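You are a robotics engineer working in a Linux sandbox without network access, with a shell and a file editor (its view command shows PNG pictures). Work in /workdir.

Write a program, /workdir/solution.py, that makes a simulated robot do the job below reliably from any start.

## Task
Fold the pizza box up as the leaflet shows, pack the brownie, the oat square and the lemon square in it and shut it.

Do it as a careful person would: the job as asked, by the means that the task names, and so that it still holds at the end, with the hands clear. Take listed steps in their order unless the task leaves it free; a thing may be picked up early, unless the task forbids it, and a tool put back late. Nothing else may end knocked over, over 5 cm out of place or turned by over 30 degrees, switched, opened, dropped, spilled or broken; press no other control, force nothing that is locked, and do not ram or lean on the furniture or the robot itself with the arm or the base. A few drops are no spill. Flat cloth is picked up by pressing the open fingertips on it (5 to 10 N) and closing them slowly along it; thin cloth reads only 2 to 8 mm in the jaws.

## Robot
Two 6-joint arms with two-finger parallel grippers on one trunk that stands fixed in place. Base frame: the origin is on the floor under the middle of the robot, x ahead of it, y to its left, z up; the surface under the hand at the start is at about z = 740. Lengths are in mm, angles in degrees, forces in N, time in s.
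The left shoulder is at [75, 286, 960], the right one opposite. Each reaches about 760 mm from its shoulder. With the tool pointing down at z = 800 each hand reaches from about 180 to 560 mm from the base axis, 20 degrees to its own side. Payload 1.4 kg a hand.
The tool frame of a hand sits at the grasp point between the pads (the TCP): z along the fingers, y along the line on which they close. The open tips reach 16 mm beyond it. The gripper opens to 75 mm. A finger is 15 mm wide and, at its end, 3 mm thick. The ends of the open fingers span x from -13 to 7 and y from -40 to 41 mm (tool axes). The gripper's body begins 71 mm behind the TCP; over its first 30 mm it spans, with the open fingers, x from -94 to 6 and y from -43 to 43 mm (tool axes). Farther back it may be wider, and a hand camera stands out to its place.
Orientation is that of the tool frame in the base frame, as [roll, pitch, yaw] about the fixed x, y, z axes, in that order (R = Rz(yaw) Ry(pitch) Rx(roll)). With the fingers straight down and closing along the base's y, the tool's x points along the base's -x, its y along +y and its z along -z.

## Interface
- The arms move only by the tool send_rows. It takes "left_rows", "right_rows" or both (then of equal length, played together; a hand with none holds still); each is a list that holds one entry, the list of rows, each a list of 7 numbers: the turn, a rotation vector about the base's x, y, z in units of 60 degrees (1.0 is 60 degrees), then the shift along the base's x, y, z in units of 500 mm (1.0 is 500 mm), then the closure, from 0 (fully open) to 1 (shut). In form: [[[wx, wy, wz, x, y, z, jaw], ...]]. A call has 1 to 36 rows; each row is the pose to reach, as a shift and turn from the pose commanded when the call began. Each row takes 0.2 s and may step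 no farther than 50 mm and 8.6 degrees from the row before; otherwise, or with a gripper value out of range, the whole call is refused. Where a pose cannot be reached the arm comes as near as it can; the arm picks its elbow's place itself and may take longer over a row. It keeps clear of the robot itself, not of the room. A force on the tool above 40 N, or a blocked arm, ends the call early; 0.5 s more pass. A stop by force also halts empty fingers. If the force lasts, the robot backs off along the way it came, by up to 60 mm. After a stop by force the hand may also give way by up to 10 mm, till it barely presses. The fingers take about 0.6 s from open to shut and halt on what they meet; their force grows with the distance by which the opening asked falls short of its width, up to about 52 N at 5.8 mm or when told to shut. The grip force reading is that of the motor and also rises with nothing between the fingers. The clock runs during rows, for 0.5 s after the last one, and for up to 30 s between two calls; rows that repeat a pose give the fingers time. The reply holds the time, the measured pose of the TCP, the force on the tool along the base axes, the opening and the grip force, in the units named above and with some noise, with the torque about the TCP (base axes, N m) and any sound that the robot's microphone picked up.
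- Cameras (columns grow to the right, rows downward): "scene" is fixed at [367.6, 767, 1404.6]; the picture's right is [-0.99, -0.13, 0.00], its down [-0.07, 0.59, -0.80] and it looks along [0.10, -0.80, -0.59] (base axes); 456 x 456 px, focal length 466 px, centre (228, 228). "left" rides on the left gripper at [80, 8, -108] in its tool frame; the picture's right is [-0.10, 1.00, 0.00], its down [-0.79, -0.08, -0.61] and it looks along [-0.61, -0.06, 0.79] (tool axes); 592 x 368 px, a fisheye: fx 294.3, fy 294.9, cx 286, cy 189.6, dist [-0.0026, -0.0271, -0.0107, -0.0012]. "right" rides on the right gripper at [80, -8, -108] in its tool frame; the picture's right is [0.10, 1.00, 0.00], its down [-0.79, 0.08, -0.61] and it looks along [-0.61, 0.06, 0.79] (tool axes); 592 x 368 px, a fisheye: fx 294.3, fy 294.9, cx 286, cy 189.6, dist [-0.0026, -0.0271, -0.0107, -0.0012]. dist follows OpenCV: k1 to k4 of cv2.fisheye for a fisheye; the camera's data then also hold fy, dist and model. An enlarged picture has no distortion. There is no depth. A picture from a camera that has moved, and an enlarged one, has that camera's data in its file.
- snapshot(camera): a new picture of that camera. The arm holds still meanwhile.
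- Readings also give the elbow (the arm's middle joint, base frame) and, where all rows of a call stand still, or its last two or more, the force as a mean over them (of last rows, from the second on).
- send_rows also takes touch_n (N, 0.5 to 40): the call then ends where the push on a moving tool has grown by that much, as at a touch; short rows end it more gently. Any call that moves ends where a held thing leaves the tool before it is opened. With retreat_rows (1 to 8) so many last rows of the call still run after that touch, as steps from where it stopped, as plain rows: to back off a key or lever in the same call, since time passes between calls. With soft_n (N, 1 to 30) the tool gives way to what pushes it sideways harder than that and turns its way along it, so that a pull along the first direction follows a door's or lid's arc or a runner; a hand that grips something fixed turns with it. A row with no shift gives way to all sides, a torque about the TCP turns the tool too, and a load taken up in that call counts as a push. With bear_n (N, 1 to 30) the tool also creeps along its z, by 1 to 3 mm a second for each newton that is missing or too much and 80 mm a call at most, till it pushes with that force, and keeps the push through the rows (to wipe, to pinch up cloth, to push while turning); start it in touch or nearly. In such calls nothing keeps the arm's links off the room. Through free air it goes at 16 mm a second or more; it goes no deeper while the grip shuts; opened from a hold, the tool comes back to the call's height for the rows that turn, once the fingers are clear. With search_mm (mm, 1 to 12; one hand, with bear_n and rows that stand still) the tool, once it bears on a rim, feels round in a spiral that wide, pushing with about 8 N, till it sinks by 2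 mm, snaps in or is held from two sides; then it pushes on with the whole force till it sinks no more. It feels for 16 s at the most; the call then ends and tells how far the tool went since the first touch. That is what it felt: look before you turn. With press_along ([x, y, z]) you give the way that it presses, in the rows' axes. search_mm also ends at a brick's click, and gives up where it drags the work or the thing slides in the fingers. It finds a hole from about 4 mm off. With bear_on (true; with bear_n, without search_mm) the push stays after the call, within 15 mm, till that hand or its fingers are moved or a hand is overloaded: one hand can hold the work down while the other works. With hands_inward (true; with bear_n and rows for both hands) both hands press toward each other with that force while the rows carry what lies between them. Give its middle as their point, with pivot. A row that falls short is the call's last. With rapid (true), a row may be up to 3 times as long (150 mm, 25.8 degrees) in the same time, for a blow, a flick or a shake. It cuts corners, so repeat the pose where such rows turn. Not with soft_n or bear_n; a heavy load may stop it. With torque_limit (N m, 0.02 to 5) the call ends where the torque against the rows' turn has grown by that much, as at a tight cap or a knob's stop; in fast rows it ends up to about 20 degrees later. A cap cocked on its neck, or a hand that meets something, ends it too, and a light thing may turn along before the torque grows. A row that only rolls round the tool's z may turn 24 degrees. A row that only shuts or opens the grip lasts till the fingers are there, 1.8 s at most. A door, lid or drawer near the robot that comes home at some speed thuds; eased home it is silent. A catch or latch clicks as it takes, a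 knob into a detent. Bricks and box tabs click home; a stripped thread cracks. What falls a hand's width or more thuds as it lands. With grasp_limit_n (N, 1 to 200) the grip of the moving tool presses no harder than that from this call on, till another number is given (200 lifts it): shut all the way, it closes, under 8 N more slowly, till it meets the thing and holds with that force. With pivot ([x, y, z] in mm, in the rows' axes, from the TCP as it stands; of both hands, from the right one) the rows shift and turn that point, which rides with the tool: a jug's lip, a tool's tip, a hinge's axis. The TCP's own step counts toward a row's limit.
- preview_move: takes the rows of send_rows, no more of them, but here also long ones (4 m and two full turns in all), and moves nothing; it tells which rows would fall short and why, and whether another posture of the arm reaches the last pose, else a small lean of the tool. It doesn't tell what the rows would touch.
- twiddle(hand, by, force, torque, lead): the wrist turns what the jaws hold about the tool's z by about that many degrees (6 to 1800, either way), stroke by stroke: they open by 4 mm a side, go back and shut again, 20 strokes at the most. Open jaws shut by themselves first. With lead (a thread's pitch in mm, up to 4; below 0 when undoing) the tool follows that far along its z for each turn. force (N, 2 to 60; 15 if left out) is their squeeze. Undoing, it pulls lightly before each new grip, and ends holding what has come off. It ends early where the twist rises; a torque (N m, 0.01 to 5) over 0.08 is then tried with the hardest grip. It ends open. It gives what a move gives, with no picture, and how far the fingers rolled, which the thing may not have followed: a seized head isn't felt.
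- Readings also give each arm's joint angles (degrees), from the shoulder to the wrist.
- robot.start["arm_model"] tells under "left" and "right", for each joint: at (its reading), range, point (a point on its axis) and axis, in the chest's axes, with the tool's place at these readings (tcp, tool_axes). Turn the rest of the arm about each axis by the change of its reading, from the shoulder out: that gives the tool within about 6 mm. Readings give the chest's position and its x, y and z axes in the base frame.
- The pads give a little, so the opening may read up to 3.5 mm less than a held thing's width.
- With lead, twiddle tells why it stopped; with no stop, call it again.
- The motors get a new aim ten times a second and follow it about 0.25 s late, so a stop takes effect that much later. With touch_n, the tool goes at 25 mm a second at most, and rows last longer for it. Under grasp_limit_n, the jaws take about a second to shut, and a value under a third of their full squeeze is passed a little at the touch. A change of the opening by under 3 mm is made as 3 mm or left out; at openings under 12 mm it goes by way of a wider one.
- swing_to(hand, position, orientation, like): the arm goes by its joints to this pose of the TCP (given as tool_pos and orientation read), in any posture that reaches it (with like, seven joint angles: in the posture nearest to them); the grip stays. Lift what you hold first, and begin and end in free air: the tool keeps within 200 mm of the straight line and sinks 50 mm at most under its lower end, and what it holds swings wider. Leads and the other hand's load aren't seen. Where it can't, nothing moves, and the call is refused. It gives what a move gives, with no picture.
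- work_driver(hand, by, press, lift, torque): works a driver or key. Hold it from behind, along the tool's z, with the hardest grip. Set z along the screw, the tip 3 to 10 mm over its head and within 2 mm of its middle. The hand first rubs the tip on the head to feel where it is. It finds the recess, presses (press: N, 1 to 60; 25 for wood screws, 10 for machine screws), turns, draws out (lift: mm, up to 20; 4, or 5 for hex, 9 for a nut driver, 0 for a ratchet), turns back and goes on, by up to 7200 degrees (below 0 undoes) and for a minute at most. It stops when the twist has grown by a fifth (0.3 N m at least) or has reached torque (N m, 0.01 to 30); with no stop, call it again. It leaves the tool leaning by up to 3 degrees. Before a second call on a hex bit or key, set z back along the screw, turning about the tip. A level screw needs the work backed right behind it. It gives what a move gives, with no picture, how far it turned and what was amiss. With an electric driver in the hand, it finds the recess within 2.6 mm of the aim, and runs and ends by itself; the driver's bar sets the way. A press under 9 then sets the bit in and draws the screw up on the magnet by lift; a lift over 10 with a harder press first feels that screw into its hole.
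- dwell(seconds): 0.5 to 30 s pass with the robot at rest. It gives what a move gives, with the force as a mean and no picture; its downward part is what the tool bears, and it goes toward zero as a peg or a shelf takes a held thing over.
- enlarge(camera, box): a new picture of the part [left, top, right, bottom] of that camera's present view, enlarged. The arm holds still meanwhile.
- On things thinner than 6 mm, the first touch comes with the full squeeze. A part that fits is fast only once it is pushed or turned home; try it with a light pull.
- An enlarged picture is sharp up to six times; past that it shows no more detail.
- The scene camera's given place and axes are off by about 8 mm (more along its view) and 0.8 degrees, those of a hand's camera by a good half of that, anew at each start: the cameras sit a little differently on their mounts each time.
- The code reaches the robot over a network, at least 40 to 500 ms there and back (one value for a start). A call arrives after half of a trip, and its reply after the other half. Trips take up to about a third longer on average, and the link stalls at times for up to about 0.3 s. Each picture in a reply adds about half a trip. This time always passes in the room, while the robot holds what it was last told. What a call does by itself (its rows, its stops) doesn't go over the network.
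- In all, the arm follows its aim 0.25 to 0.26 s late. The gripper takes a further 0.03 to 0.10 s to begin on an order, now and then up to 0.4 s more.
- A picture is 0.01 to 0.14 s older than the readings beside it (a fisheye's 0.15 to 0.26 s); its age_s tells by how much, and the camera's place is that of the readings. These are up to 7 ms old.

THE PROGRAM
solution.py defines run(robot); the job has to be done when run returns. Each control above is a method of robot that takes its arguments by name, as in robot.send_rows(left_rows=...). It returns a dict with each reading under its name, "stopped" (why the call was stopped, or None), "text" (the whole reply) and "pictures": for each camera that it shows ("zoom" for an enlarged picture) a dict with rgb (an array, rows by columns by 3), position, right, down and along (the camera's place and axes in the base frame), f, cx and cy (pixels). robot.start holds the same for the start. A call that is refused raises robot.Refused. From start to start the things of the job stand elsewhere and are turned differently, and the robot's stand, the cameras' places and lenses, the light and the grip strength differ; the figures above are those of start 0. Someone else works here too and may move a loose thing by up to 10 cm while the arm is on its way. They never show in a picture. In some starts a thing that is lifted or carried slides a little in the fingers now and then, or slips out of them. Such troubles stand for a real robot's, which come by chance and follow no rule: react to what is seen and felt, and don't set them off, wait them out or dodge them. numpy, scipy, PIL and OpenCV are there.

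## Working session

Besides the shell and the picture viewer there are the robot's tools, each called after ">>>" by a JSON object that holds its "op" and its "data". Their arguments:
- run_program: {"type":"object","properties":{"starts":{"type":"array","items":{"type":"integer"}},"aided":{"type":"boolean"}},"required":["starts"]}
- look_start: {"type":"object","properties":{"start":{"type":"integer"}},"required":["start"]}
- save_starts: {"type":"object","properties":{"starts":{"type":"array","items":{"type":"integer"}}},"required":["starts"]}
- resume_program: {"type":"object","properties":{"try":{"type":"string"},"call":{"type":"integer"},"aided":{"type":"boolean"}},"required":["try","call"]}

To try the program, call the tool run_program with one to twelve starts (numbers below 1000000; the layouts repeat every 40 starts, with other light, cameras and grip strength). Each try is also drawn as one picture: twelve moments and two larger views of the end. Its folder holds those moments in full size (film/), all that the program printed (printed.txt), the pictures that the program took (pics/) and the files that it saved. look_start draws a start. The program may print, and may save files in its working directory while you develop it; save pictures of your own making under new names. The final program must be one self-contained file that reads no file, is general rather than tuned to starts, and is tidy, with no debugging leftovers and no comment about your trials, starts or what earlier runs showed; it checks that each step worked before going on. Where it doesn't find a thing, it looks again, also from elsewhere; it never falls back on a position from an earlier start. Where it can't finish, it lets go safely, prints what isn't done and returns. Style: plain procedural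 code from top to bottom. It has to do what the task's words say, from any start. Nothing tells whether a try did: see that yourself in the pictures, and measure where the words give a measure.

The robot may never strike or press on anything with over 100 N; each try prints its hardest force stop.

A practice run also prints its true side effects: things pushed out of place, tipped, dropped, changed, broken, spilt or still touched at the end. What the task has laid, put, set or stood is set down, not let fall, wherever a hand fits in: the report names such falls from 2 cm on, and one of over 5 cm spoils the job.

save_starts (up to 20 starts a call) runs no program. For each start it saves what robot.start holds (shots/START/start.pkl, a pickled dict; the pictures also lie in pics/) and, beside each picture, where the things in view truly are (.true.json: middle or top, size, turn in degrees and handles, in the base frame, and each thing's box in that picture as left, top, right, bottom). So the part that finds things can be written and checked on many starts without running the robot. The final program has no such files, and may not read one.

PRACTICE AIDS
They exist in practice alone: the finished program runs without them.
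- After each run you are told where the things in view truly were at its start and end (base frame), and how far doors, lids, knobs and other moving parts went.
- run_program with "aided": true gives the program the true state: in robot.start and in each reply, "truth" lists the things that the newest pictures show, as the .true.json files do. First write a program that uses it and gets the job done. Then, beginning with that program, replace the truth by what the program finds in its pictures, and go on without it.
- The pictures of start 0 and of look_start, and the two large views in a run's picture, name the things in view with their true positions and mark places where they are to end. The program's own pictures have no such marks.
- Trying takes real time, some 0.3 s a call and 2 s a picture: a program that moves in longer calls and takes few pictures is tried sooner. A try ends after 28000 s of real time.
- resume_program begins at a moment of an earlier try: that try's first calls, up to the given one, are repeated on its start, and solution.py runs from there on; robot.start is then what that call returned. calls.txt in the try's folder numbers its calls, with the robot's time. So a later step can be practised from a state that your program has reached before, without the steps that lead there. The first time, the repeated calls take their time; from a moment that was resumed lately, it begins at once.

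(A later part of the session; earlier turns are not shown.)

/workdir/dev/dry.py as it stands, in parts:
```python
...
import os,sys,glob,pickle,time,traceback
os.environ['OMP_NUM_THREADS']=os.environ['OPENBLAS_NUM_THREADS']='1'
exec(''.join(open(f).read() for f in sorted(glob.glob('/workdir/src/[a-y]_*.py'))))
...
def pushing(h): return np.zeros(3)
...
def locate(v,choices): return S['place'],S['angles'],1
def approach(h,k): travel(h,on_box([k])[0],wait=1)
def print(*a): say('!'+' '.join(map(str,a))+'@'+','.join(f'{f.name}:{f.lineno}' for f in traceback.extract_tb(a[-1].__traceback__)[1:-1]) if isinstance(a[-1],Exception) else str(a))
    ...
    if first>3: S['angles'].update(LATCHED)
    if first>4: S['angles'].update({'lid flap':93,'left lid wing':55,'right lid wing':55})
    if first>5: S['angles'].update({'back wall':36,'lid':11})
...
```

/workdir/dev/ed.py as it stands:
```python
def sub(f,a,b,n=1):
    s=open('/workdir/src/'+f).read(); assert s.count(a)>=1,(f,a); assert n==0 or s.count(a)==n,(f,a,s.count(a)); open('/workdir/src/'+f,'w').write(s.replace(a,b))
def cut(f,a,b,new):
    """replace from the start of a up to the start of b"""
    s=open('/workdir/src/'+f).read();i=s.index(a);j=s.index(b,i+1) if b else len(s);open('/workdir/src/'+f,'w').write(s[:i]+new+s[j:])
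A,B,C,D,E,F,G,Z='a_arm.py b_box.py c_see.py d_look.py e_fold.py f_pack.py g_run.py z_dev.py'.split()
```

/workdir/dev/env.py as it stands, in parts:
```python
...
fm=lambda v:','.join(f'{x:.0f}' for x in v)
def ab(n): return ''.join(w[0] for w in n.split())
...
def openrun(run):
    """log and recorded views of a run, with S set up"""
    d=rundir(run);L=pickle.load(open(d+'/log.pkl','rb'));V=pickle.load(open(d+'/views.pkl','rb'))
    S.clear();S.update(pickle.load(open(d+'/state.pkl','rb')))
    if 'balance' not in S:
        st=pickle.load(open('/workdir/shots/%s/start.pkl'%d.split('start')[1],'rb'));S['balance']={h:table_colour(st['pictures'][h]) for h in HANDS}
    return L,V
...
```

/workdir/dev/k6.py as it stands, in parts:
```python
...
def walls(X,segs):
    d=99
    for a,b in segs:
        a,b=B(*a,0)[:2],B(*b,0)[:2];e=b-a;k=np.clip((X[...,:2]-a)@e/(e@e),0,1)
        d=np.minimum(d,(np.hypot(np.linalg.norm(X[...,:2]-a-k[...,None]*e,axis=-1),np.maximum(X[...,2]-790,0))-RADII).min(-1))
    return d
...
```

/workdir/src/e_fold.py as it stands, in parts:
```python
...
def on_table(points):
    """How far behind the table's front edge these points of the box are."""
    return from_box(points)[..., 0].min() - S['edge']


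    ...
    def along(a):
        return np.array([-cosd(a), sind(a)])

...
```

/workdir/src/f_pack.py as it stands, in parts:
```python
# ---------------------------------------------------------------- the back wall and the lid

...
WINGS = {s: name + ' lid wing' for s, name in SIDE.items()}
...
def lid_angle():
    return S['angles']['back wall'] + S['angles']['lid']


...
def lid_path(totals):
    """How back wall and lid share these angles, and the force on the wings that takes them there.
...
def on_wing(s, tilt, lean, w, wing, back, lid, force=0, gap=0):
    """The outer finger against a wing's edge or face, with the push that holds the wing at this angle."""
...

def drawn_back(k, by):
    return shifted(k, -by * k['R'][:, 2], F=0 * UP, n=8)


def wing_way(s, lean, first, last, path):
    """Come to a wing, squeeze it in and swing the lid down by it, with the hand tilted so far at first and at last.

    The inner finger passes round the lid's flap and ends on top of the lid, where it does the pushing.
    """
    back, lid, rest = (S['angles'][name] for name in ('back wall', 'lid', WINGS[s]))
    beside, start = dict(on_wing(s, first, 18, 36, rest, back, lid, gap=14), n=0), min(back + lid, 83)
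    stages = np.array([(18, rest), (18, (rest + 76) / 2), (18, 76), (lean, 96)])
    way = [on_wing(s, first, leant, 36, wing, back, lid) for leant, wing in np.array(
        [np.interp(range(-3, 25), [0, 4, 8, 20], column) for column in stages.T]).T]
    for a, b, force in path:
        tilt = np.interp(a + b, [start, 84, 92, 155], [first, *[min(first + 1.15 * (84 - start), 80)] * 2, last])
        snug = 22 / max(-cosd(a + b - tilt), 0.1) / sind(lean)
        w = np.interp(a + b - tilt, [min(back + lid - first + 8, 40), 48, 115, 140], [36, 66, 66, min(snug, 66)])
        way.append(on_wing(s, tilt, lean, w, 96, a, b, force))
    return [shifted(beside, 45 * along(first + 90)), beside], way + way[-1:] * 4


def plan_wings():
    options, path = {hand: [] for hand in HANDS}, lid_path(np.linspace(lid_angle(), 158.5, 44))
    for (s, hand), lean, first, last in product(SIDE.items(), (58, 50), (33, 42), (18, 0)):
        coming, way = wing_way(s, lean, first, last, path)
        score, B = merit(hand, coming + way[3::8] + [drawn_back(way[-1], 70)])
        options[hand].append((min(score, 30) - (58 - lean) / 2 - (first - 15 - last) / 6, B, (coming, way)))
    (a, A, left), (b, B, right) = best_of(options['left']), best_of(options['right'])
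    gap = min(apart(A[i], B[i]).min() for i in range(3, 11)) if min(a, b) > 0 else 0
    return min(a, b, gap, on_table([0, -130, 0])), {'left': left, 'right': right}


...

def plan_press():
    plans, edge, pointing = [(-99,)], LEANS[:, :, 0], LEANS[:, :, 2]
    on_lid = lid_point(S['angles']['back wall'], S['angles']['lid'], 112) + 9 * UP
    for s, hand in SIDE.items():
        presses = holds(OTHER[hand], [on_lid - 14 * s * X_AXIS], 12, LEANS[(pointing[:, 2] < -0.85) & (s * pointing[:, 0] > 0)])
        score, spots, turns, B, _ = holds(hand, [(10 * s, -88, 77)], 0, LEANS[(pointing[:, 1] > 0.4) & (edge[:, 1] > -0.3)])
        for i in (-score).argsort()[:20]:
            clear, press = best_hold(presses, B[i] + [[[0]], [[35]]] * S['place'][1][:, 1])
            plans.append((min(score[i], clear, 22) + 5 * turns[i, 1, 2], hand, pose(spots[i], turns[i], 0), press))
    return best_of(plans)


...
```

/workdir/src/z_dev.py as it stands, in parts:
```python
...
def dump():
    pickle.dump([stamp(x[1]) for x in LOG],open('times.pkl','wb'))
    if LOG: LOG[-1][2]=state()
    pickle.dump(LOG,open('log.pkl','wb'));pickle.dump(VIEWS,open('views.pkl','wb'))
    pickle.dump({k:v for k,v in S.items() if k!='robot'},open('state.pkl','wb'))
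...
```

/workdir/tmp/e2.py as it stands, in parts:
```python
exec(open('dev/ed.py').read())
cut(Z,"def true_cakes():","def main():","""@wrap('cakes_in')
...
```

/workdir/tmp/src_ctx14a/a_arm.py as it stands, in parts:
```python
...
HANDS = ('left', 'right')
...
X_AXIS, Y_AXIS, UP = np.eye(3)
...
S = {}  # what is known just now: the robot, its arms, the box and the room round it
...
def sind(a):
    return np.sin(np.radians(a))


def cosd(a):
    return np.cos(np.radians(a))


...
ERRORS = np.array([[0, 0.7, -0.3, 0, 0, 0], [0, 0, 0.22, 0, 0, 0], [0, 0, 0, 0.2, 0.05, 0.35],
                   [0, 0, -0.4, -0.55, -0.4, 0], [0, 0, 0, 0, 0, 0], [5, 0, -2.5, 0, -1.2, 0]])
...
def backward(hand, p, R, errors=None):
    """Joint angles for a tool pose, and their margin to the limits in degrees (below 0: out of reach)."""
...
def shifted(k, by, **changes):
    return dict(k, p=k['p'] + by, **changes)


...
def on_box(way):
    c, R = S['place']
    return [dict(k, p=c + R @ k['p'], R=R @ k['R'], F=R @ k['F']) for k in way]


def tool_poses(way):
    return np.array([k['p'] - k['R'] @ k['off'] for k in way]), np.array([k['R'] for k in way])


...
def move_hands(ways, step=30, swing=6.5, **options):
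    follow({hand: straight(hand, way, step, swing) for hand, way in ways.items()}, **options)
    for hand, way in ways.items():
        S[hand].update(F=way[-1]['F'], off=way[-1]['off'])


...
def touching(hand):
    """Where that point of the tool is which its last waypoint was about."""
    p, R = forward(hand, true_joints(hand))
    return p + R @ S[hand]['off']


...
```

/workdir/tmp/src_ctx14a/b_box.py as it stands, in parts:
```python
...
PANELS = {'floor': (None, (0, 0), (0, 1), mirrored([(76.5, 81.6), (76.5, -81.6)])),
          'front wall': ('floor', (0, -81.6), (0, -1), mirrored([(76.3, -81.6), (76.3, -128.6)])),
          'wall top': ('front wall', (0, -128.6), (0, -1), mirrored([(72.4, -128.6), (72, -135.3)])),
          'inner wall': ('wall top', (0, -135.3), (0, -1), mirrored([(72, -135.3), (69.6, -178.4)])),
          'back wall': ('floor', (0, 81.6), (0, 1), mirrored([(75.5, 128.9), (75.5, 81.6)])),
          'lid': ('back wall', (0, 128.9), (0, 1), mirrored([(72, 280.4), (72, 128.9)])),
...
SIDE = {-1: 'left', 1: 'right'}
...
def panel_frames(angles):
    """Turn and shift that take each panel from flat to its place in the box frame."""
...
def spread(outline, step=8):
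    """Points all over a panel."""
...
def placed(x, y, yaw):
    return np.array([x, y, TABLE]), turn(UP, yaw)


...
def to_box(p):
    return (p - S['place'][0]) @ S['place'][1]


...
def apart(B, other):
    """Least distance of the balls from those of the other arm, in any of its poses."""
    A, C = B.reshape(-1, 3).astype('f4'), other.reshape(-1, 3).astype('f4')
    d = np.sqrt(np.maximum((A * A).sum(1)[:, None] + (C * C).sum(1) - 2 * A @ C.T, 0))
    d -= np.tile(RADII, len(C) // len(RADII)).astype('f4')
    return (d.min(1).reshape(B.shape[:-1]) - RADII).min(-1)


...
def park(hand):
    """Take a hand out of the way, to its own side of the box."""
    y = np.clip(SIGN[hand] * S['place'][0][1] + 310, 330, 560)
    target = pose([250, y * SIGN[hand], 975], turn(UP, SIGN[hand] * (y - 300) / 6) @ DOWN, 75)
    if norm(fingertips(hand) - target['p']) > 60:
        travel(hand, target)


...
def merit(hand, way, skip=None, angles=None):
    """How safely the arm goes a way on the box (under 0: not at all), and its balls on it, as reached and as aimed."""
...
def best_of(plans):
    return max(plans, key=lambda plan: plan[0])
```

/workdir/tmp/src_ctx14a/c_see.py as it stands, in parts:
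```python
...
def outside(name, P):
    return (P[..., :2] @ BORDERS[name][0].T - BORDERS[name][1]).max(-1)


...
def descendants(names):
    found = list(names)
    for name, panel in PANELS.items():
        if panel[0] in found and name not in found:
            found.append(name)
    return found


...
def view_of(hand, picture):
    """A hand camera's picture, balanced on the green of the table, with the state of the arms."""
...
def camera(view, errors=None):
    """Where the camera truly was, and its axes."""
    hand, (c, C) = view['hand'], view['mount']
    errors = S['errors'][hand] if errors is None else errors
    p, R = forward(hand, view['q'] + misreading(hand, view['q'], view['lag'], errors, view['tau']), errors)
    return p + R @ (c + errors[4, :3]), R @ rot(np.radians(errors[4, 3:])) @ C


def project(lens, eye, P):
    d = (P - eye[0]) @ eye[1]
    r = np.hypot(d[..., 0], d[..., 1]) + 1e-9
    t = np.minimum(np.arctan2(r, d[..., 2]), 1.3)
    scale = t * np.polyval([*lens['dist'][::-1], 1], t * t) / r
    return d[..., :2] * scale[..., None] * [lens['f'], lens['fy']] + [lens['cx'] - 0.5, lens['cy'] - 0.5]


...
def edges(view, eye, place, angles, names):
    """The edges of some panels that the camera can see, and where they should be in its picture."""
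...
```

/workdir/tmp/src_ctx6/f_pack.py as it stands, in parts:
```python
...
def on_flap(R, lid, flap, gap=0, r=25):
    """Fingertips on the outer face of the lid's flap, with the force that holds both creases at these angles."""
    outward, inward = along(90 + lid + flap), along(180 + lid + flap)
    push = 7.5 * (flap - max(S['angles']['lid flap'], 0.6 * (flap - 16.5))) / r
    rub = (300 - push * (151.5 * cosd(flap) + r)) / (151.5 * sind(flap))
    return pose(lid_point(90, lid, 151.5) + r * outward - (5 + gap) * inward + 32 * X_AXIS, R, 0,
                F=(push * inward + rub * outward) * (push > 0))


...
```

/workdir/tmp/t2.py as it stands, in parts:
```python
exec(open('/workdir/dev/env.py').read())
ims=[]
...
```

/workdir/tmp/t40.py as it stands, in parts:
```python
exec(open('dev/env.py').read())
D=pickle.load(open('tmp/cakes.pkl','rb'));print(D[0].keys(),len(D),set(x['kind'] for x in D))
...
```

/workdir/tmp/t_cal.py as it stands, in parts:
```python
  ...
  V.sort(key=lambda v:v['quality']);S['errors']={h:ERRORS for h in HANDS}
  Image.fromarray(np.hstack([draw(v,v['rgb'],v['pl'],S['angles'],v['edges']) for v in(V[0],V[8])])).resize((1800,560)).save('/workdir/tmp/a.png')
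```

```bash
cd /workdir; for s in 34 36; do sed -n '/===== shutting/,$p' runs/070_start$s/out.txt | cut -c1-200 | head -48; grep -h "look.*bw" runs/070_start$s/out.txt | head -2 | cut -c1-200; done;  grep -h "look.*bw" runs/070_start39/out.txt | head -3 | cut -c1-200; sed -n '/===== packing/,/===== shutting/p' runs/070_start39/out.txt | cut -c1-200 | tail -5; sed -n '/===== shutting/,$p' runs/070_start39/out.txt | cut -c1-200 | tail -n +61 | head -30
```

```text
459 ===== shutting the lid cpu126
459 => plan_wings
459 drag 358,123,-93 -> 380,123,-90
462 glance l ok before 0,2,-0 after 0,1,-0
463   . l -77,0,29 e1,-1,0 F1,-0,-5 w2.2 | 358,122,-93 
464   . l -78,18,29 e1,-5,-0 F-0,0,-1 w2.2 | 378,121,-90 
465   . l -78,18,83 e2,-0,-0 F-0,0,4 w30.0 | 378,121,-90 
467 look l q0.77 d-2,1,-0  | 378,121,-90 
467 planned both score 16 n3 cpu4 t1175 376,121,-90
470 glance l ok before -2,1,-0 after -1,-0,0
472 glance r ok before -1,-0,0 after -1,-0,0
473   . l -108,199,112 e3,-4,-3 F-0,-0,2 w35.9 r 106,198,113 e1,-2,-1 F0,-0,1 w36.3 | 378,121,-90 
474   . l -94,199,112 e-1,-2,-3 F0,1,-1 w35.9 r 92,198,113 e1,1,-0 F0,-1,1 w36.3 | 378,121,-90 
475   . l -86,196,116 e3,-1,-3 F1,-1,1 w36.3 r 85,195,116 e-0,2,-1 F-1,-0,-0 w36.3 | 378,122,-90 bw37 llw64 rlw60
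476   . l -79,193,119 e5,-1,-3 F4,-1,0 w36.3 r 79,193,119 e-1,-1,-3 F-3,-1,1 w36.6 | 378,122,-90 llw78 rlw72
477   . l -77,193,119 e1,-6,-6 F4,-1,3 w36.3 r 77,193,119 e-1,2,1 F-3,-0,2 w36.6 | 377,121,-89 llw80
478   . l -74,193,119 e1,-4,-4 F4,-1,3 w36.3 r 74,193,119 e1,1,-0 F-3,-1,2 w36.3 | 378,120,-90 llw87 rlw80
479   . l -72,193,119 e1,-4,-3 F5,-0,2 w36.3 r 72,193,119 e2,-1,-1 F-4,-1,2 w36.3 | 379,120,-90 llw93 rlw88
480   . l -72,193,119 e2,-3,-3 F5,-0,2 w36.3 r 72,193,119 e2,-1,-1 F-5,-1,2 w36.3 | 379,120,-90 
481   . l -72,177,132 e1,-1,-1 F5,-1,2 w36.3 r 72,177,132 e-1,1,1 F-7,1,-0 w36.3 | 378,120,-90 bw44 llw95 rlw91
482   . l -72,152,146 e1,-1,-1 F4,-1,2 w36.3 r 72,152,146 e-1,-1,1 F-7,1,-1 w36.3 | 378,120,-89 bw53 l7 rbe86
483   . l -72,127,154 e0,-1,-0 F4,-2,2 w36.3 r 72,127,154 e-2,0,3 F-8,2,-2 w36.3 | 378,119,-89 bw60 llw98 l11
484   . l -72,102,158 e1,-1,-0 F3,-3,-1 w36.3 r 72,102,158 e-2,-0,4 F-7,2,-2 w36.3 | 377,119,-89 bw66 l15
485   . l -72,74,158 e-0,0,1 F3,-2,-0 w36.3 r 72,74,158 e-1,-1,2 F-6,1,-3 w36.3 | 377,119,-89 bw76 lbe88 rbe88
486   . l -72,47,153 e1,-3,-1 F7,2,-3 w54.0 r 72,47,153 e1,1,-0 F-5,-1,-3 w54.0 | 377,119,-89 bw86 rlw88
487   . l -72,22,144 e2,-7,-4 F6,1,-2 w65.1 r 72,22,144 e2,0,-3 F-4,-2,-1 w67.3 | 374,119,-90 llw96 l22 rbe90
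488   . l -72,0,130 e2,-5,-2 F6,1,-2 w65.1 r 72,0,130 e5,-2,-6 F-2,-3,1 w67.3 | 369,118,-91 l33
489   . l -72,-14,113 e4,-11,-4 F7,0,-3 w65.1 r 72,-14,113 e5,-3,-7 F-3,-2,1 w67.3 | 369,118,-91 llw102 l46
490   . l -72,-24,93 e4,-14,-4 F4,-0,-0 w62.2 r 72,-24,93 e4,-4,-7 F-2,-2,2 w62.5 | 369,118,-92 l59
491   . l -72,-31,72 e2,-11,-4 F3,0,-0 w35.1 r 72,-31,72 e2,-5,-6 F-2,-0,1 w34.0 | 367,119,-93 llw104 l71
!! 492 stopped in row 1 (left hand): the held thing left the tool; the commanded pose is now the measured one
493   . l -72,-31,72 e1,-11,-5 F4,1,-0 w32.6 r 72,-31,72 e3,-6,-7 F-3,-0,1 w34.0 | 367,118,-93 llw99
494   . l -131,-42,107 e2,1,4 F-2,-0,1 w32.2 r 131,-42,107 e-2,0,2 F3,-1,1 w34.0 | 367,116,-95 llw87
499 look BAD r q0.47 d4,2,0 bw93/90 l69/71 lbe84/90 llw91/87 rbe84/90 rlw91/87 | 367,116,-95 bw90
499 => plan_press
499 planned right score 21 n1 cpu1 t1231 367,115,-95
502 glance l ok before 0,0,0 after -1,-0,0
503   . l -14,-23,87 e1,-3,-3 F0,-0,-3 w0.0 | 367,116,-95 l74
504   . l -14,-23,87 e1,-3,-3 F0,-0,-3 w0.0 | 367,116,-95 
506   . r 10,-66,75 e4,2,0 F-1,4,-1 w0.0 | 370,116,-94 l76 lf114
507   . l -14,-28,68 e-0,3,-13 F0,-1,-4 w0.0 | 371,116,-94 l90 lf103
508   . r 10,-103,117 e-0,-1,-1 F1,-2,3 w0.0 | 371,116,-93 
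509   . l -14,-30,51 e1,7,-2 F1,-0,-12 w0.0 | 371,116,-93 l92
511   . l -14,-30,121 e1,-0,-1 F-1,0,1 w0.0 | 370,115,-93 
513 look BAD l q0.61 d-2,2,-1 bw89/90 l85/92 llw91/88 rlw91/88 | 370,115,-93 
514 end t1275 cpu140 370,115,-93 
405 look BAD l q0.68 d-2,-0,0 bw31/35 l7/0 | 355,124,-91 bw35 llw51
421 look BAD l q0.72 d-1,-0,-0 bw33/38 l12/4 | 356,122,-92 llw47
571 ===== shutting the lid cpu152
571 => plan_wings
571 planned both score 30 n1 cpu1 t1477 359,151,-91
574 glance l ok before 1,0,0 after 1,0,0
576 glance r ok before 1,0,0 after -2,2,1
577   . l -102,197,114 e1,-3,-3 F-0,-0,2 w35.6 r 105,198,113 e2,-2,-3 F-0,0,-0 w36.0 | 357,151,-91 
578   . l -88,197,114 e0,-0,-2 F0,1,-1 w35.8 r 91,198,113 e1,-0,1 F0,-1,0 w36.0 | 357,151,-90 
579   . l -83,195,116 e-1,-0,-2 F1,0,-1 w35.8 r 84,195,116 e2,-0,-0 F-1,0,-0 w36.1 | 357,152,-90 llw66 rlw61
580   . l -79,193,117 e-1,0,-3 F3,-0,0 w35.9 r 79,193,117 e-1,-1,0 F-3,-0,-0 w36.3 | 357,152,-90 llw73 rlw73
581   . l -77,193,118 e-3,-3,-5 F3,-1,2 w35.9 r 77,193,118 e-4,2,3 F-4,-0,1 w36.3 | 357,151,-89 llw80 rlw78
582   . l -74,193,118 e-2,-3,-5 F3,-2,3 w35.9 r 74,193,118 e-3,0,3 F-3,-1,2 w36.1 | 357,151,-89 llw86 rlw87
583   . l -72,193,118 e-0,-1,-3 F4,-1,2 w35.9 r 72,193,118 e-1,-2,2 F-5,-1,2 w36.1 | 357,150,-90 llw90 rlw94
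584   . l -72,193,118 e-0,-1,-3 F4,-1,2 w35.9 r 72,193,118 e-1,-2,1 F-4,-1,1 w36.1 | 357,150,-90 
585   . l -72,177,131 e-1,1,-1 F4,-0,2 w35.8 r 72,177,131 e-4,-1,3 F-7,1,-0 w36.1 | 357,150,-90 bw40 llw92 l11 rlw98
586   . l -72,153,144 e-1,-1,0 F4,-0,2 w35.9 r 72,153,144 e-3,-3,2 F-7,2,-1 w36.1 | 357,150,-90 bw48 l13
587   . l -72,129,152 e-1,-0,-0 F3,-2,1 w35.8 r 72,129,152 e-3,-3,2 F-8,2,-2 w36.1 | 357,150,-90 bw54 l18 rbe86
588   . l -72,104,156 e-2,1,-0 F3,-2,-2 w35.8 r 72,104,156 e-4,-4,1 F-5,1,-1 w36.1 | 356,150,-90 bw58 lbe87 l25
589   . l -72,77,156 e-2,-1,-2 F2,-3,-1 w35.9 r 72,77,156 e-3,-5,-0 F-3,-2,-1 w36.1 | 356,150,-89 bw69
590   . l -72,50,152 e-2,-3,-6 F3,-1,-2 w55.2 r 72,50,152 e-1,-6,-5 F-5,1,-3 w54.7 | 355,151,-88 bw79 lbe89 llw90 rbe89 rlw94
591   . l -72,24,143 e-2,-3,-5 F2,-2,1 w65.7 r 72,24,143 e-1,-4,-5 F-2,-2,-0 w65.1 | 353,151,-87 l20
592   . l -72,-0,129 e-1,-2,-1 F4,-1,-1 w65.7 r 72,-0,129 e2,-5,-5 F-2,-2,1 w65.3 | 347,151,-87 l30
593   . l -72,-14,112 e2,-6,-2 F6,0,-3 w65.7 r 72,-14,112 e2,-9,-8 F-3,-1,1 w65.1 | 349,150,-88 llw93 l44 rlw100
594   . l -72,-24,93 e3,-10,-2 F5,0,-3 w61.8 r 72,-24,93 e3,-12,-10 F-0,-1,3 w62.3 | 349,149,-88 llw90 l57 rlw98
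595   . l -72,-31,72 e-0,-9,-6 F3,0,-0 w34.8 r 72,-31,72 e1,-11,-6 F-1,-0,2 w38.1 | 352,152,-87 llw87 l71
596   . l -72,-31,72 e-0,-8,-6 F3,0,-0 w34.6 r 72,-31,72 e1,-10,-6 F-1,-0,1 w34.3 | 353,152,-87 t1 
!! 597 stopped in row 6 (right hand): the held thing left the tool; the commanded pose is now the measured one
598   . l -131,-42,107 e-0,1,-0 F-1,-0,0 w34.5 r 131,-42,107 e-1,2,2 F2,-1,1 w33.5 | 352,154,-87 rlw87
603 look r q0.84 d-1,0,0 bw90/90 l72/71 lbe79/90 llw91/87 rbe79/90 rlw91/87 | 352,154,-87 bw90
603 => plan_press
603 planned right score 21 n1 cpu1 t1531 353,154,-87
606 glance l ok before -1,0,0 after -2,2,1
607   . l -14,-24,86 e-2,-2,-3 F0,0,-3 w0.0 | 352,154,-87 l74
608   . l -14,-24,86 e-1,-3,-3 F0,0,-3 w0.0 | 352,154,-87 
610   . r 10,-66,75 e2,1,1 F-2,4,-3 w0.0 | 355,155,-86 lf110
611   . l -14,-28,68 e-2,2,-12 F0,-1,-5 w0.0 | 355,155,-86 l88 lf103
612   . r 10,-103,117 e1,-1,-3 F2,-2,3 w0.0 | 355,155,-86 
613   . l -14,-30,51 e-2,7,-4 F2,-1,-13 w0.0 | 355,155,-86 l92
615   . l -14,-30,121 e0,2,1 F0,-0,0 w0.0 | 355,154,-86 
617 look BAD l q0.39 d18,8,0 bw91/90 l88/92 llw91/88 rlw91/88 | 355,154,-86 
618 end t1574 cpu161 355,154,-86 
512 look l q0.78 d-1,0,-1 bw36/35 l8/9 | 357,150,-90 bw35 rbe84
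603 look r q0.84 d-1,0,0 bw90/90 l72/71 lbe79/90 llw91/87 rbe79/90 rlw91/87 | 352,154,-87 bw90
540 look l q0.82 d-1,2,-0 iw96/91 bw37/36 l11/11 | 370,185,-101 bw36
597 look BAD l q0.25 d126,-61,-3 iw96/91 bw90/37 l37/11 lf103/84 llw58/58 rlw58/52 | 385,224,-113 
636 look l q0.80 d-3,-2,-0 iw96/91 bw89/89 l74/73 llw91/88 rlw91/87 | 357,163,-89 bw89
572   . r 36,32,73 e2,-1,-3 F-0,0,-1 w41.3 | 370,185,-101 
573   . r 36,32,6 e1,-1,3 F-2,0,-4 w41.3 | 370,185,-101 
574   . r 36,32,75 e-1,-0,0 F1,-0,3 w55.4 | 370,185,-101 
580 look r q0.74 d2,0,-0 iw96/91 | 370,185,-101 
580 ===== shutting the lid cpu171
649 => plan_press
649 planned right score 18 n1 cpu1 t1642 354,156,-88
651 glance l ok before -6,1,1 after -5,0,0
652   . l -14,-29,63 e-2,3,-0 F2,-1,-6 w0.0 | 357,163,-89 lf41
653   . l -14,-29,63 e-1,3,-0 F2,-1,-6 w0.0 | 357,163,-89 
655   . r 10,-66,75 e-1,12,9 F-1,1,-1 w0.0 | 357,163,-89 lf37
656   . r 10,-103,117 e0,-0,-1 F1,-2,3 w0.0 | 357,163,-89 
657   . l -14,-30,51 e-1,6,4 F3,-0,-17 w0.0 | 357,163,-89 l88 lf-2
659   . l -14,-30,121 e-1,1,-1 F-1,-0,1 w0.0 | 357,163,-89 lf17
661 look l q0.63 d4,2,-1 iw96/91 bw93/89 l85/88 lf47/21 llw91/88 rbe84/90 rlw91/88 | 357,163,-89 lf21
662 end t1680 cpu191 357,163,-89 
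```

```bash
cd /workdir; cat > tmp/t41.py <<'EOF'
exec(open('dev/env.py').read())
S.update(place=placed(365,130,-90),errors={h:ERRORS for h in HANDS},margin=6,things=[],edge=200)
out=np.array([(7,16),(-8,16),(-20,-2),(-40,-25),(-60,-40),(-80,-49),(7,-49)],float)
FP=spread([tuple(p) for p in out],2)[:,:2]
def finger(k,side):
    P=np.vstack([np.c_[FP[:,0],side*(k['w']/2+t*np.interp(-FP[:,1],[-16,10,35,55],[3,6,16,24])),FP[:,1]] for t in(0,1)])
    return (P-k['off'])@k['R'].T+k['p']
def clear(k,s,ang,names):
    fr=panel_frames(ang);d=[]
    for n in names:
        R,t=fr[n];P=(finger(k,s)-t)@R;d.append((np.hypot(np.maximum(outside(n,P),0),np.maximum(abs(P[:,2]-1.5)-1.5,0))).min())
    return min(d)
src=open('src/f_pack.py').read();src=src[src.index('def wing_way'):src.index('def plan_wings')]
for W in(36,48,56):
  exec(src.replace('36',str(W)))
  for back,lid in((35,2),(36,11),(40,14)):
    for less in(15,7):
      o=[]
      for lean in(58,50):
        S['angles']=A={n:0 for n in PANELS};A.update({'back wall':back,'lid':lid,'lid flap':103,'right lid wing':55,'left lid wing':55})
        path=lid_path(np.linspace(lid_angle(),158.5,44));coming,way=wing_way(1,lean,back+lid-less,18,path)
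        a=min(clear(k,1,A,['lid flap']) for k in coming+way[:28])
        b=[clear(k,1,dict(A,**{'back wall':p[0],'lid':p[1]}),['lid flap','lid']) for k,p in zip(way[28:],path)]
        ways=[wing_way(s,lean,back+lid-less,18,path) for s in SIDE];M=[merit(h,c+w[3::8]) for h,(c,w) in zip(HANDS,ways)]
        gap=min(apart(M[0][1][i],M[1][1][i]).min() for i in range(3,11)) if min(M[0][0],M[1][0])>0 else -1
        o.append(f'{a:.0f} {fm(b[::4])} m{M[0][0]:.0f},{M[1][0]:.0f} gap{gap:.0f}')
      print(W,back+lid,less,' | '.join(o))
EOF
timeout 200 python3 tmp/t41.py
```

```text
36 37 15 0 13,14,15,16,17,11,15,20,20,12,2 m43,-59 gap-1 | 0 12,13,14,15,16,10,10,14,14,6,0 m40,-59 gap-1
36 37 7 4 18,18,19,19,20,13,15,20,20,12,3 m43,20 gap27 | 4 16,17,17,18,18,12,11,14,15,7,0 m31,20 gap22
36 47 15 0 13,14,15,16,14,11,20,20,18,12,1 m43,52 gap28 | 0 12,13,14,14,12,8,15,15,13,6,0 m47,52 gap22
36 47 7 4 18,18,19,19,17,14,19,20,19,12,1 m43,55 gap28 | 4 16,17,17,18,15,11,14,14,13,6,0 m40,62 gap22
36 54 15 0 13,14,15,16,11,13,20,21,17,12,0 m43,55 gap29 | 0 12,13,13,14,9,9,14,15,11,6,0 m47,62 gap20
36 54 7 4 18,19,19,20,14,14,20,21,18,12,0 m43,55 gap29 | 4 16,17,17,18,13,11,14,15,12,6,0 m44,62 gap21
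48 37 15 0 21,22,23,24,25,19,18,20,20,12,2 m43,-65 gap-1 | 0 18,19,20,21,22,16,13,14,14,6,0 m40,-65 gap-1
48 37 7 5 26,26,27,27,28,21,18,20,20,12,3 m43,14 gap6 | 5 23,23,24,24,25,18,13,14,15,7,0 m31,14 gap6
48 47 15 0 21,22,23,24,22,16,20,20,18,12,1 m43,46 gap6 | 0 18,19,20,21,19,13,15,15,13,6,0 m47,46 gap6
48 47 7 5 26,26,27,27,25,19,20,20,19,12,1 m43,55 gap6 | 5 23,23,24,24,22,16,14,14,13,6,0 m40,62 gap6
48 54 15 0 21,22,23,24,19,17,20,21,17,12,0 m43,55 gap7 | 0 18,19,20,21,16,12,14,15,11,6,0 m47,62 gap7
48 54 7 5 26,26,27,28,22,18,20,21,18,12,0 m43,55 gap7 | 5 23,23,24,25,19,14,14,15,12,6,0 m44,62 gap7
56 37 15 2 27,28,29,30,31,25,20,20,20,12,2 m43,-69 gap-1 | 2 23,24,25,26,27,21,14,14,14,6,0 m40,-69 gap-1
56 37 7 7 31,32,32,33,33,27,20,20,20,12,3 m43,10 gap-8 | 7 27,28,28,29,29,23,15,14,15,7,0 m31,10 gap-8
56 47 15 2 27,28,29,29,28,21,20,20,18,12,1 m43,42 gap-7 | 2 23,24,25,26,24,16,15,15,13,6,0 m47,42 gap-7
56 47 7 7 31,32,32,33,31,23,20,20,19,12,1 m43,55 gap-7 | 7 27,28,28,29,27,19,15,14,13,6,0 m40,62 gap-7
56 54 15 2 27,28,29,29,24,20,20,21,17,12,0 m43,55 gap-6 | 2 23,24,25,25,20,14,14,15,11,6,0 m47,62 gap-6
56 54 7 7 31,32,32,33,28,21,20,21,18,12,0 m43,55 gap-6 | 7 27,28,29,29,24,16,14,15,12,6,0 m44,62 gap-6
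```

```bash
cd /workdir; cat > tmp/e3.py <<'EOF'
exec(open('dev/ed.py').read())
cut(F,"def drawn_back","def plan_press",'''def drawn_back(hand, k):
    """The way back along the fingers, as far as the arm reaches."""
    way = [shifted(k, -by * k['R'][:, 2], F=0 * UP, n=8) for by in (8, 20, 35, 50, 70)]
    return [way[0], way[max(np.cumprod(backward(hand, *tool_poses(way))[1] > 1).sum() - 1, 0)]]


def wing_way(s, lean, first, last, path):
    """Come to a wing, squeeze it in and swing the lid down by it, with the hand tilted so far at first and at last.

    The inner finger leans away from the lid's flap, passes round it and ends on top of the lid, where it does the pushing.
    """
    back, lid, rest = (S['angles'][name] for name in ('back wall', 'lid', WINGS[s]))
    away, start = min(back + lid + 6, 62), min(back + lid, 83)
    beside = dict(on_wing(s, away, 18, 36, rest, back, lid, gap=14), n=0)
    stages = np.array([(away, 18, rest), (away, 18, (rest + 76) / 2), (away, 18, 76), (first, lean, 96)])
    way = [on_wing(s, tilt, leant, 36, wing, back, lid) for tilt, leant, wing in np.array(
        [np.interp(range(-3, 25), [0, 4, 8, 20], column) for column in stages.T]).T]
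    for a, b, force in path:
        tilt = np.interp(a + b, [start, 84, 92, 155], [first, *[min(first + 1.15 * (84 - start), 80)] * 2, last])
        snug = 22 / max(-cosd(a + b - tilt), 0.1) / sind(lean)
        w = np.interp(a + b - tilt, [min(back + lid - first + 8, 40), 48, 115, 140], [36, 66, 66, min(snug, 66)])
        way.append(on_wing(s, tilt, lean, w, 96, a, b, force))
    return [shifted(beside, 45 * along(away + 90)), beside], way + way[-1:] * 4


def plan_wings():
    options, path = {hand: [] for hand in HANDS}, lid_path(np.linspace(lid_angle(), 158.5, 44))
    for (s, hand), lean, first, last in product(SIDE.items(), (58, 50), (33, 42), (18, 0)):
        coming, way = wing_way(s, lean, first, last, path)
        score, B = merit(hand, coming + way[3::8] + [shifted(way[-1], -70 * way[-1]['R'][:, 2], F=0 * UP)])
        options[hand].append((min(score, 30) - (58 - lean) / 2 - (first - 15 - last) / 6, B, (coming, way)))
    (a, A, left), (b, B, right) = best_of(options['left']), best_of(options['right'])
    gap = min(apart(A[i], B[i]).min() for i in range(3, 11)) if min(a, b) > 0 else 0
    return min(a, b, gap, on_table([0, -130, 0])), {'left': left, 'right': right}


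def swing_lid(ways):
    """Both hands squeeze the wings in and take the lid down by them, till they rub inside the side walls."""
    for hand in HANDS:
        park(hand)
    for hand in HANDS:
        approach(hand, ways[hand][0][0])
    move_hands({hand: on_box(ways[hand][0][1:]) for hand in HANDS}, grasp_limit_n=10)
    more = 0
    for i in range(0, len(ways['left'][1]), 4):
        step = {hand: on_box([dict(k, F=k['F'] - s * more * X_AXIS) for k in ways[hand][1][i:i + 4]]) for s, hand in SIDE.items()}
        move_hands(step)
        left, right = (to_box(step[hand][-1]['p']) - to_box(touching(hand)) for hand in HANDS)
        if max(abs(left[2]), abs(right[2]), abs(right[0] - left[0])) > 20:
            break
        more = np.clip(more + 0.15 * (left[0] - right[0]) * (i > 4), -3, 5)
    else:
        S['angles'].update({'back wall': 89, 'lid': 71})
    move_hands({hand: drawn_back(hand, way[-1]) for hand, way in step.items()})


''')
EOF
python3 tmp/e3.py; cat > tmp/t41b.py <<'EOF'
exec(open('tmp/t41.py').read().split("src=open")[0])
for back,lid in((35,2),(36,11),(40,14),(50,20)):
    for first in(33,42):
      o=[]
      for lean in(58,50):
        S['angles']=A={n:0 for n in PANELS};A.update({'back wall':back,'lid':lid,'lid flap':103,'right lid wing':55,'left lid wing':55})
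        path=lid_path(np.linspace(lid_angle(),158.5,44));coming,way=wing_way(1,lean,first,18,path)
        a=[clear(k,1,A,['lid flap']) for k in coming+way[3:28:4]];c=min(clear(k,1,A,['lid']) for k in way[:28])
        ways=[wing_way(s,lean,first,18,path) for s in SIDE];M=[merit(h,c+w[3::8]) for h,(c,w) in zip(HANDS,ways)]
        gap=min(apart(M[0][1][i],M[1][1][i]).min() for i in range(3,11)) if min(M[0][0],M[1][0])>0 else -1
        o.append(f'{fm(a)} lid{c:.0f} m{M[0][0]:.0f},{M[1][0]:.0f} gap{gap:.0f}')
      print(back+lid,first,' | '.join(o))
EOF
timeout 200 python3 tmp/t41b.py
```

```text
37 33 40,19,11,13,14,17,19,20,20 lid20 m43,55 gap27 | 40,19,11,13,14,16,17,18,18 lid20 m31,62 gap22
37 42 40,19,11,13,14,18,22,25,25 lid20 m43,55 gap27 | 40,19,11,13,14,17,20,23,23 lid20 m31,62 gap22
47 33 40,19,11,13,14,15,15,14,14 lid20 m43,55 gap28 | 40,19,11,13,14,14,14,12,12 lid20 m47,62 gap22
47 42 40,19,11,13,14,16,18,19,19 lid20 m43,55 gap28 | 40,19,11,13,14,16,17,17,17 lid20 m40,62 gap22
54 33 40,19,11,13,14,14,12,10,10 lid20 m43,55 gap30 | 40,19,11,13,14,13,11,8,8 lid20 m47,62 gap20
54 42 40,19,11,13,14,15,16,15,15 lid20 m43,55 gap30 | 40,19,11,13,14,14,14,14,14 lid20 m47,62 gap20
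70 33 31,15,3,5,7,5,4,2,2 lid19 m43,55 gap32 | 31,15,3,5,7,5,2,0,0 lid19 m47,62 gap18
70 42 31,15,3,5,7,7,7,6,6 lid19 m43,55 gap32 | 31,15,3,5,7,6,6,5,5 lid19 m47,62 gap18
```

```bash
cd /workdir; cat > tmp/mkset.py <<'EOF'
exec(open('dev/env.py').read())
import os
D=[]
for d in sorted(sum([glob.glob(f'runs/{r}_start*') for r in sys.argv[2:]],[])):
    run=d.split('/')[1]
    if not os.path.exists(d+'/views.pkl'): continue
    L,V=openrun(run);bal=S['balance'];gauge=S.get('gauge',0)
    for v in V:
        if v['kind'] not in('locate','glance') or v['call']>len(L) or not L[v['call']-1][1].get('pictures'): continue
        n=v['call'];r=L[n-1][1];h=list(r['pictures'])[0];T=v['truth'];b=T.get('pizza box')
        if not b: continue
        reply={k:x for k,x in [x[1] for x in L[:n] if 'left_tool_pos' in x[1]][-1].items() if k not in('truth','text')}
        st={k:x for k,x in v['state'].items() if k in('left','right','errors','place','angles','step','edge','margin','cameras')}
        D.append(dict(run=run,call=n,kind=v['kind'],hand=h,pic=r['pictures'][h],S=dict(st,reply=reply,balance=bal),choices=v.get('choices',()),
          T={k:t['now'] for k,t in T.items() if 'now' in t},spot=np.array([*b['centre'][:2],b['yaw']])+gauge,tilt=b.get('tilt',0)))
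pickle.dump(D,open(sys.argv[1],'wb'));print(len(D),sum(x['kind']=='locate' for x in D))
EOF
timeout 500 python3 tmp/mkset.py tmp/set70.pkl 070; timeout 500 python3 tmp/mkset.py tmp/set61.pkl 061; ls -la tmp/set*.pkl; free -m | head -2
cat > tmp/t42.py <<'EOF'
import re,glob,numpy as np
R={}
for f in sorted(glob.glob('/workdir/runs/070_*/out.txt')+glob.glob('/workdir/runs/061_*/out.txt')):
    for l in open(f):
        if ' look ' in l:
            for n,a,b in re.findall(r' ([a-z]+)(-?\d+)/(-?\d+)',l.split('|')[0]): R.setdefault(re.sub('^[lr](?=s|fe|be|lw)','',n),[]).append((int(b),int(a)))
for n,r in R.items():
    r=np.array(r);o=[]
    for lo,hi in((-30,10),(10,35),(35,60),(60,78),(78,95),(95,130)):
        e=(r[:,1]-r[:,0])[(r[:,0]>=lo)&(r[:,0]<hi)]
        if len(e): o.append(f'[{lo}-{hi}] n{len(e)} '+','.join(f'{x:.0f}' for x in np.percentile(e,[0,10,50,90,100])))
    print(n,' '.join(o))
EOF
python3 tmp/t42.py
```

```text
856 396
888 398
-rw-r--r-- 1 agent agent 283196245 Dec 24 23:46 tmp/set61.pkl
-rw-r--r-- 1 agent agent 272104379 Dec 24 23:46 tmp/set70.pkl
               total        used        free      shared  buff/cache   available
Mem:            3984         509        1918          13        1800        3474
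s [-30-10] n15 -9,-5,1,8,10 [10-35] n11 -1,0,0,2,2 [35-60] n79 -2,0,1,2,3 [60-78] n63 -1,0,1,13,17 [78-95] n187 -16,-4,0,1,10
fe [-30-10] n38 -3,-2,1,9,97 [10-35] n13 -4,-3,-1,1,2 [35-60] n12 -2,-1,0,3,40 [60-78] n8 -8,-3,10,21,29 [78-95] n44 -14,-7,5,13,14
be [-30-10] n23 -1,-1,6,10,10 [60-78] n1 7,7,7,7,7 [78-95] n46 -84,-6,0,2,9
fw [10-35] n17 -9,-6,0,1,2 [35-60] n33 -5,-3,-1,5,36 [60-78] n2 0,1,6,12,13 [78-95] n3 -10,-8,-1,-1,-1
wt [-30-10] n17 -1,-1,0,4,6 [10-35] n11 -14,-11,-3,4,40 [35-60] n21 -38,-34,-25,9,41 [60-78] n17 7,8,8,8,11 [78-95] n75 -36,-6,6,6,6
iw [-30-10] n34 -1,0,10,35,93 [10-35] n1 -3,-3,-3,-3,-3 [35-60] n3 -15,-14,-11,-7,-6 [60-78] n11 -46,-42,-17,-6,-6 [78-95] n23 5,5,6,7,7 [95-130] n26 -43,-7,-6,-5,-5
lf [-30-10] n14 -6,-6,-4,5,5 [10-35] n47 1,2,3,5,26 [35-60] n28 2,2,3,8,41 [60-78] n12 0,0,1,2,2 [78-95] n1 19,19,19,19,19 [95-130] n10 -15,-15,-4,0,0
lw [-30-10] n48 -6,-4,1,5,14 [10-35] n8 -8,-3,0,2,2 [35-60] n43 -17,-1,1,2,6 [60-78] n1 0,0,0,0,0 [78-95] n14 3,3,3,4,4
bw [-30-10] n4 4,5,10,13,13 [10-35] n2 -1,-1,-0,-0,0 [35-60] n8 -5,-4,-0,18,53 [78-95] n7 -4,-2,0,3,4
l [-30-10] n7 -1,0,3,7,8 [10-35] n7 -16,-16,-3,10,26 [60-78] n3 -2,-1,1,1,1 [78-95] n4 -7,-6,-4,2,4
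```

```bash
cd /workdir; cat > dev/pe.py <<'EOF'
# perception evaluation helpers
import os
os.environ['OMP_NUM_THREADS']=os.environ['OPENBLAS_NUM_THREADS']='1'
exec(open('/workdir/dev/env.py').read());cv2.setNumThreads(1)
def load(*sets): return sum([pickle.load(open(f'/workdir/tmp/set{s}.pkl','rb')) for s in sets],[])
def setup(x):
    S.clear();S.update(x['S']);S['angles']=dict(S['angles']);p=dict(x['pic']);p['rgb']=cv2.imdecode(p['rgb'],1);v=view_of(x['hand'],p);v['rgb']=p['rgb'];return v
def asked(x): return list(dict.fromkeys(n for o in x['choices'] for n in o[0]))
def tag(x): return x['run'][1:].replace('_start','/')+':%d'%x['call']
def draw(v,states,names,size=400,pad=25):
    eye=camera(v);fr=panel_frames(states[0][1]);P=np.vstack([np.c_[np.array(PANELS[n][3]),np.full(len(PANELS[n][3]),1.5)]@fr[n][0].T+fr[n][1] for n in names])
    U=project(v['lens'],eye,P@states[0][0][1].T+states[0][0][0]);c=(U.min(0)+U.max(0))/2;r=(U.max(0)-U.min(0)).max()/2+pad;k=size/2/r
    M=np.array([[k,0,size/2-k*c[0]],[0,k,size/2-k*c[1]]]);im=cv2.warpAffine(np.clip(v['rgb']*(200/np.percentile(v['rgb'],97)),0,255).astype('u1'),M,(size,size),flags=cv2.INTER_CUBIC)[...,::-1].copy()
    for (place,ang),col in zip(states,((0,255,0),(0,0,255))):
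        for u in edges(v,eye,place,ang,names)['U']: cv2.circle(im,tuple(int(t) for t in M@[*u,1]),1,col,-1)
    return im
def montage(ims,cols,f='/workdir/tmp/a.png'):
    ims=ims+[0*ims[0]]*(-len(ims)%cols);cv2.imwrite(f,np.vstack([np.hstack(ims[i:i+cols]) for i in range(0,len(ims),cols)]))
def label(im,t): cv2.putText(im,t,(3,14),0,.45,(255,255,255),1);return im
EOF
cat > tmp/t43.py <<'EOF'
exec(open('dev/pe.py').read())
D=[x for x in load(70,61) if x['kind']=='locate' and any('ear' in n for n in asked(x))];print(len(D));ims=[];t=time.time()
for x in D:
    v=setup(x);place,ang,q=locate(v,x['choices']);n=[n for n in asked(x) if 'ear' in n][0];T=x['T']
    if abs(ang[n]-T[n])>9 and len(ims)<16 and T[n]>30: ims.append(label(draw(v,[(place,dict(ang,**T)),(place,ang)],[n],300,40),f'{tag(x)} {ab(n)} {ang[n]:.0f}/{T[n]:.0f}'))
print(time.time()-t);montage(ims,4)
EOF
timeout 550 python3 tmp/t43.py
```

```text
132
70.1245608329773
```

View /workdir/tmp/a.png

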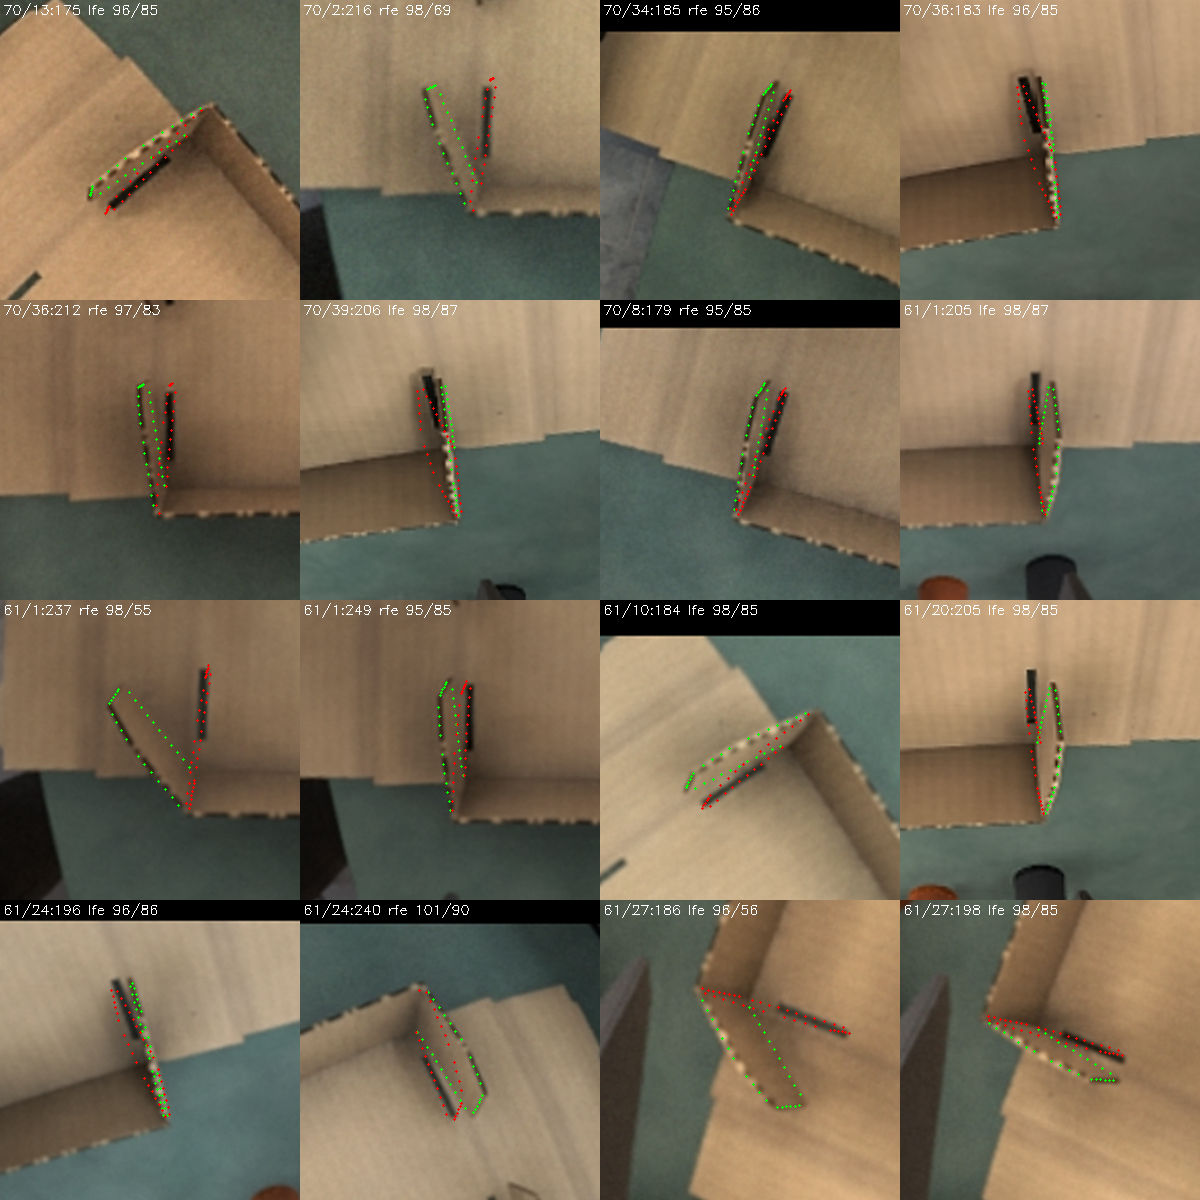

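```bash
cd /workdir; cat > tmp/t44.py <<'EOF'
exec(open('dev/pe.py').read())
key=sys.argv[1];tol=float(sys.argv[2]);cap=int(sys.argv[3])
D=[x for x in load(70,61) if x['kind']=='locate' and any(key in n for n in asked(x)[:1])];print(len(D));ims=[];t=time.time();out=[]
for x in D:
    v=setup(x);place,ang,q=locate(v,x['choices']);N=asked(x);T=x['T']
    N=N[:2] if key=='back wall' else N
    e=max(abs(ang[N[0]]-T[N[0]]),abs(sum(ang[n]-T[n] for n in N))/(2 if key=='front wall' else 1))
    if e>tol or q<.5: ims.append(label(draw(v,[(placed(*x['spot']),dict(ang,**T)),(place,ang)],descendants(N),300,30),f'{tag(x)} q{q:.2f} '+' '.join(f'{ang[n]:.0f}/{T[n]:.0f}' for n in N)))
print(time.time()-t,len(ims));montage(ims[::max(1,len(ims)//cap)][:cap],4,f'tmp/{sys.argv[4]}.png')
EOF
(timeout 550 python3 tmp/t44.py "front wall" 8 12 a) & timeout 550 python3 tmp/t44.py "back wall" 4 12 b; wait
```

```text
21
48.51338291168213 10
52
72.38366556167603 15
```

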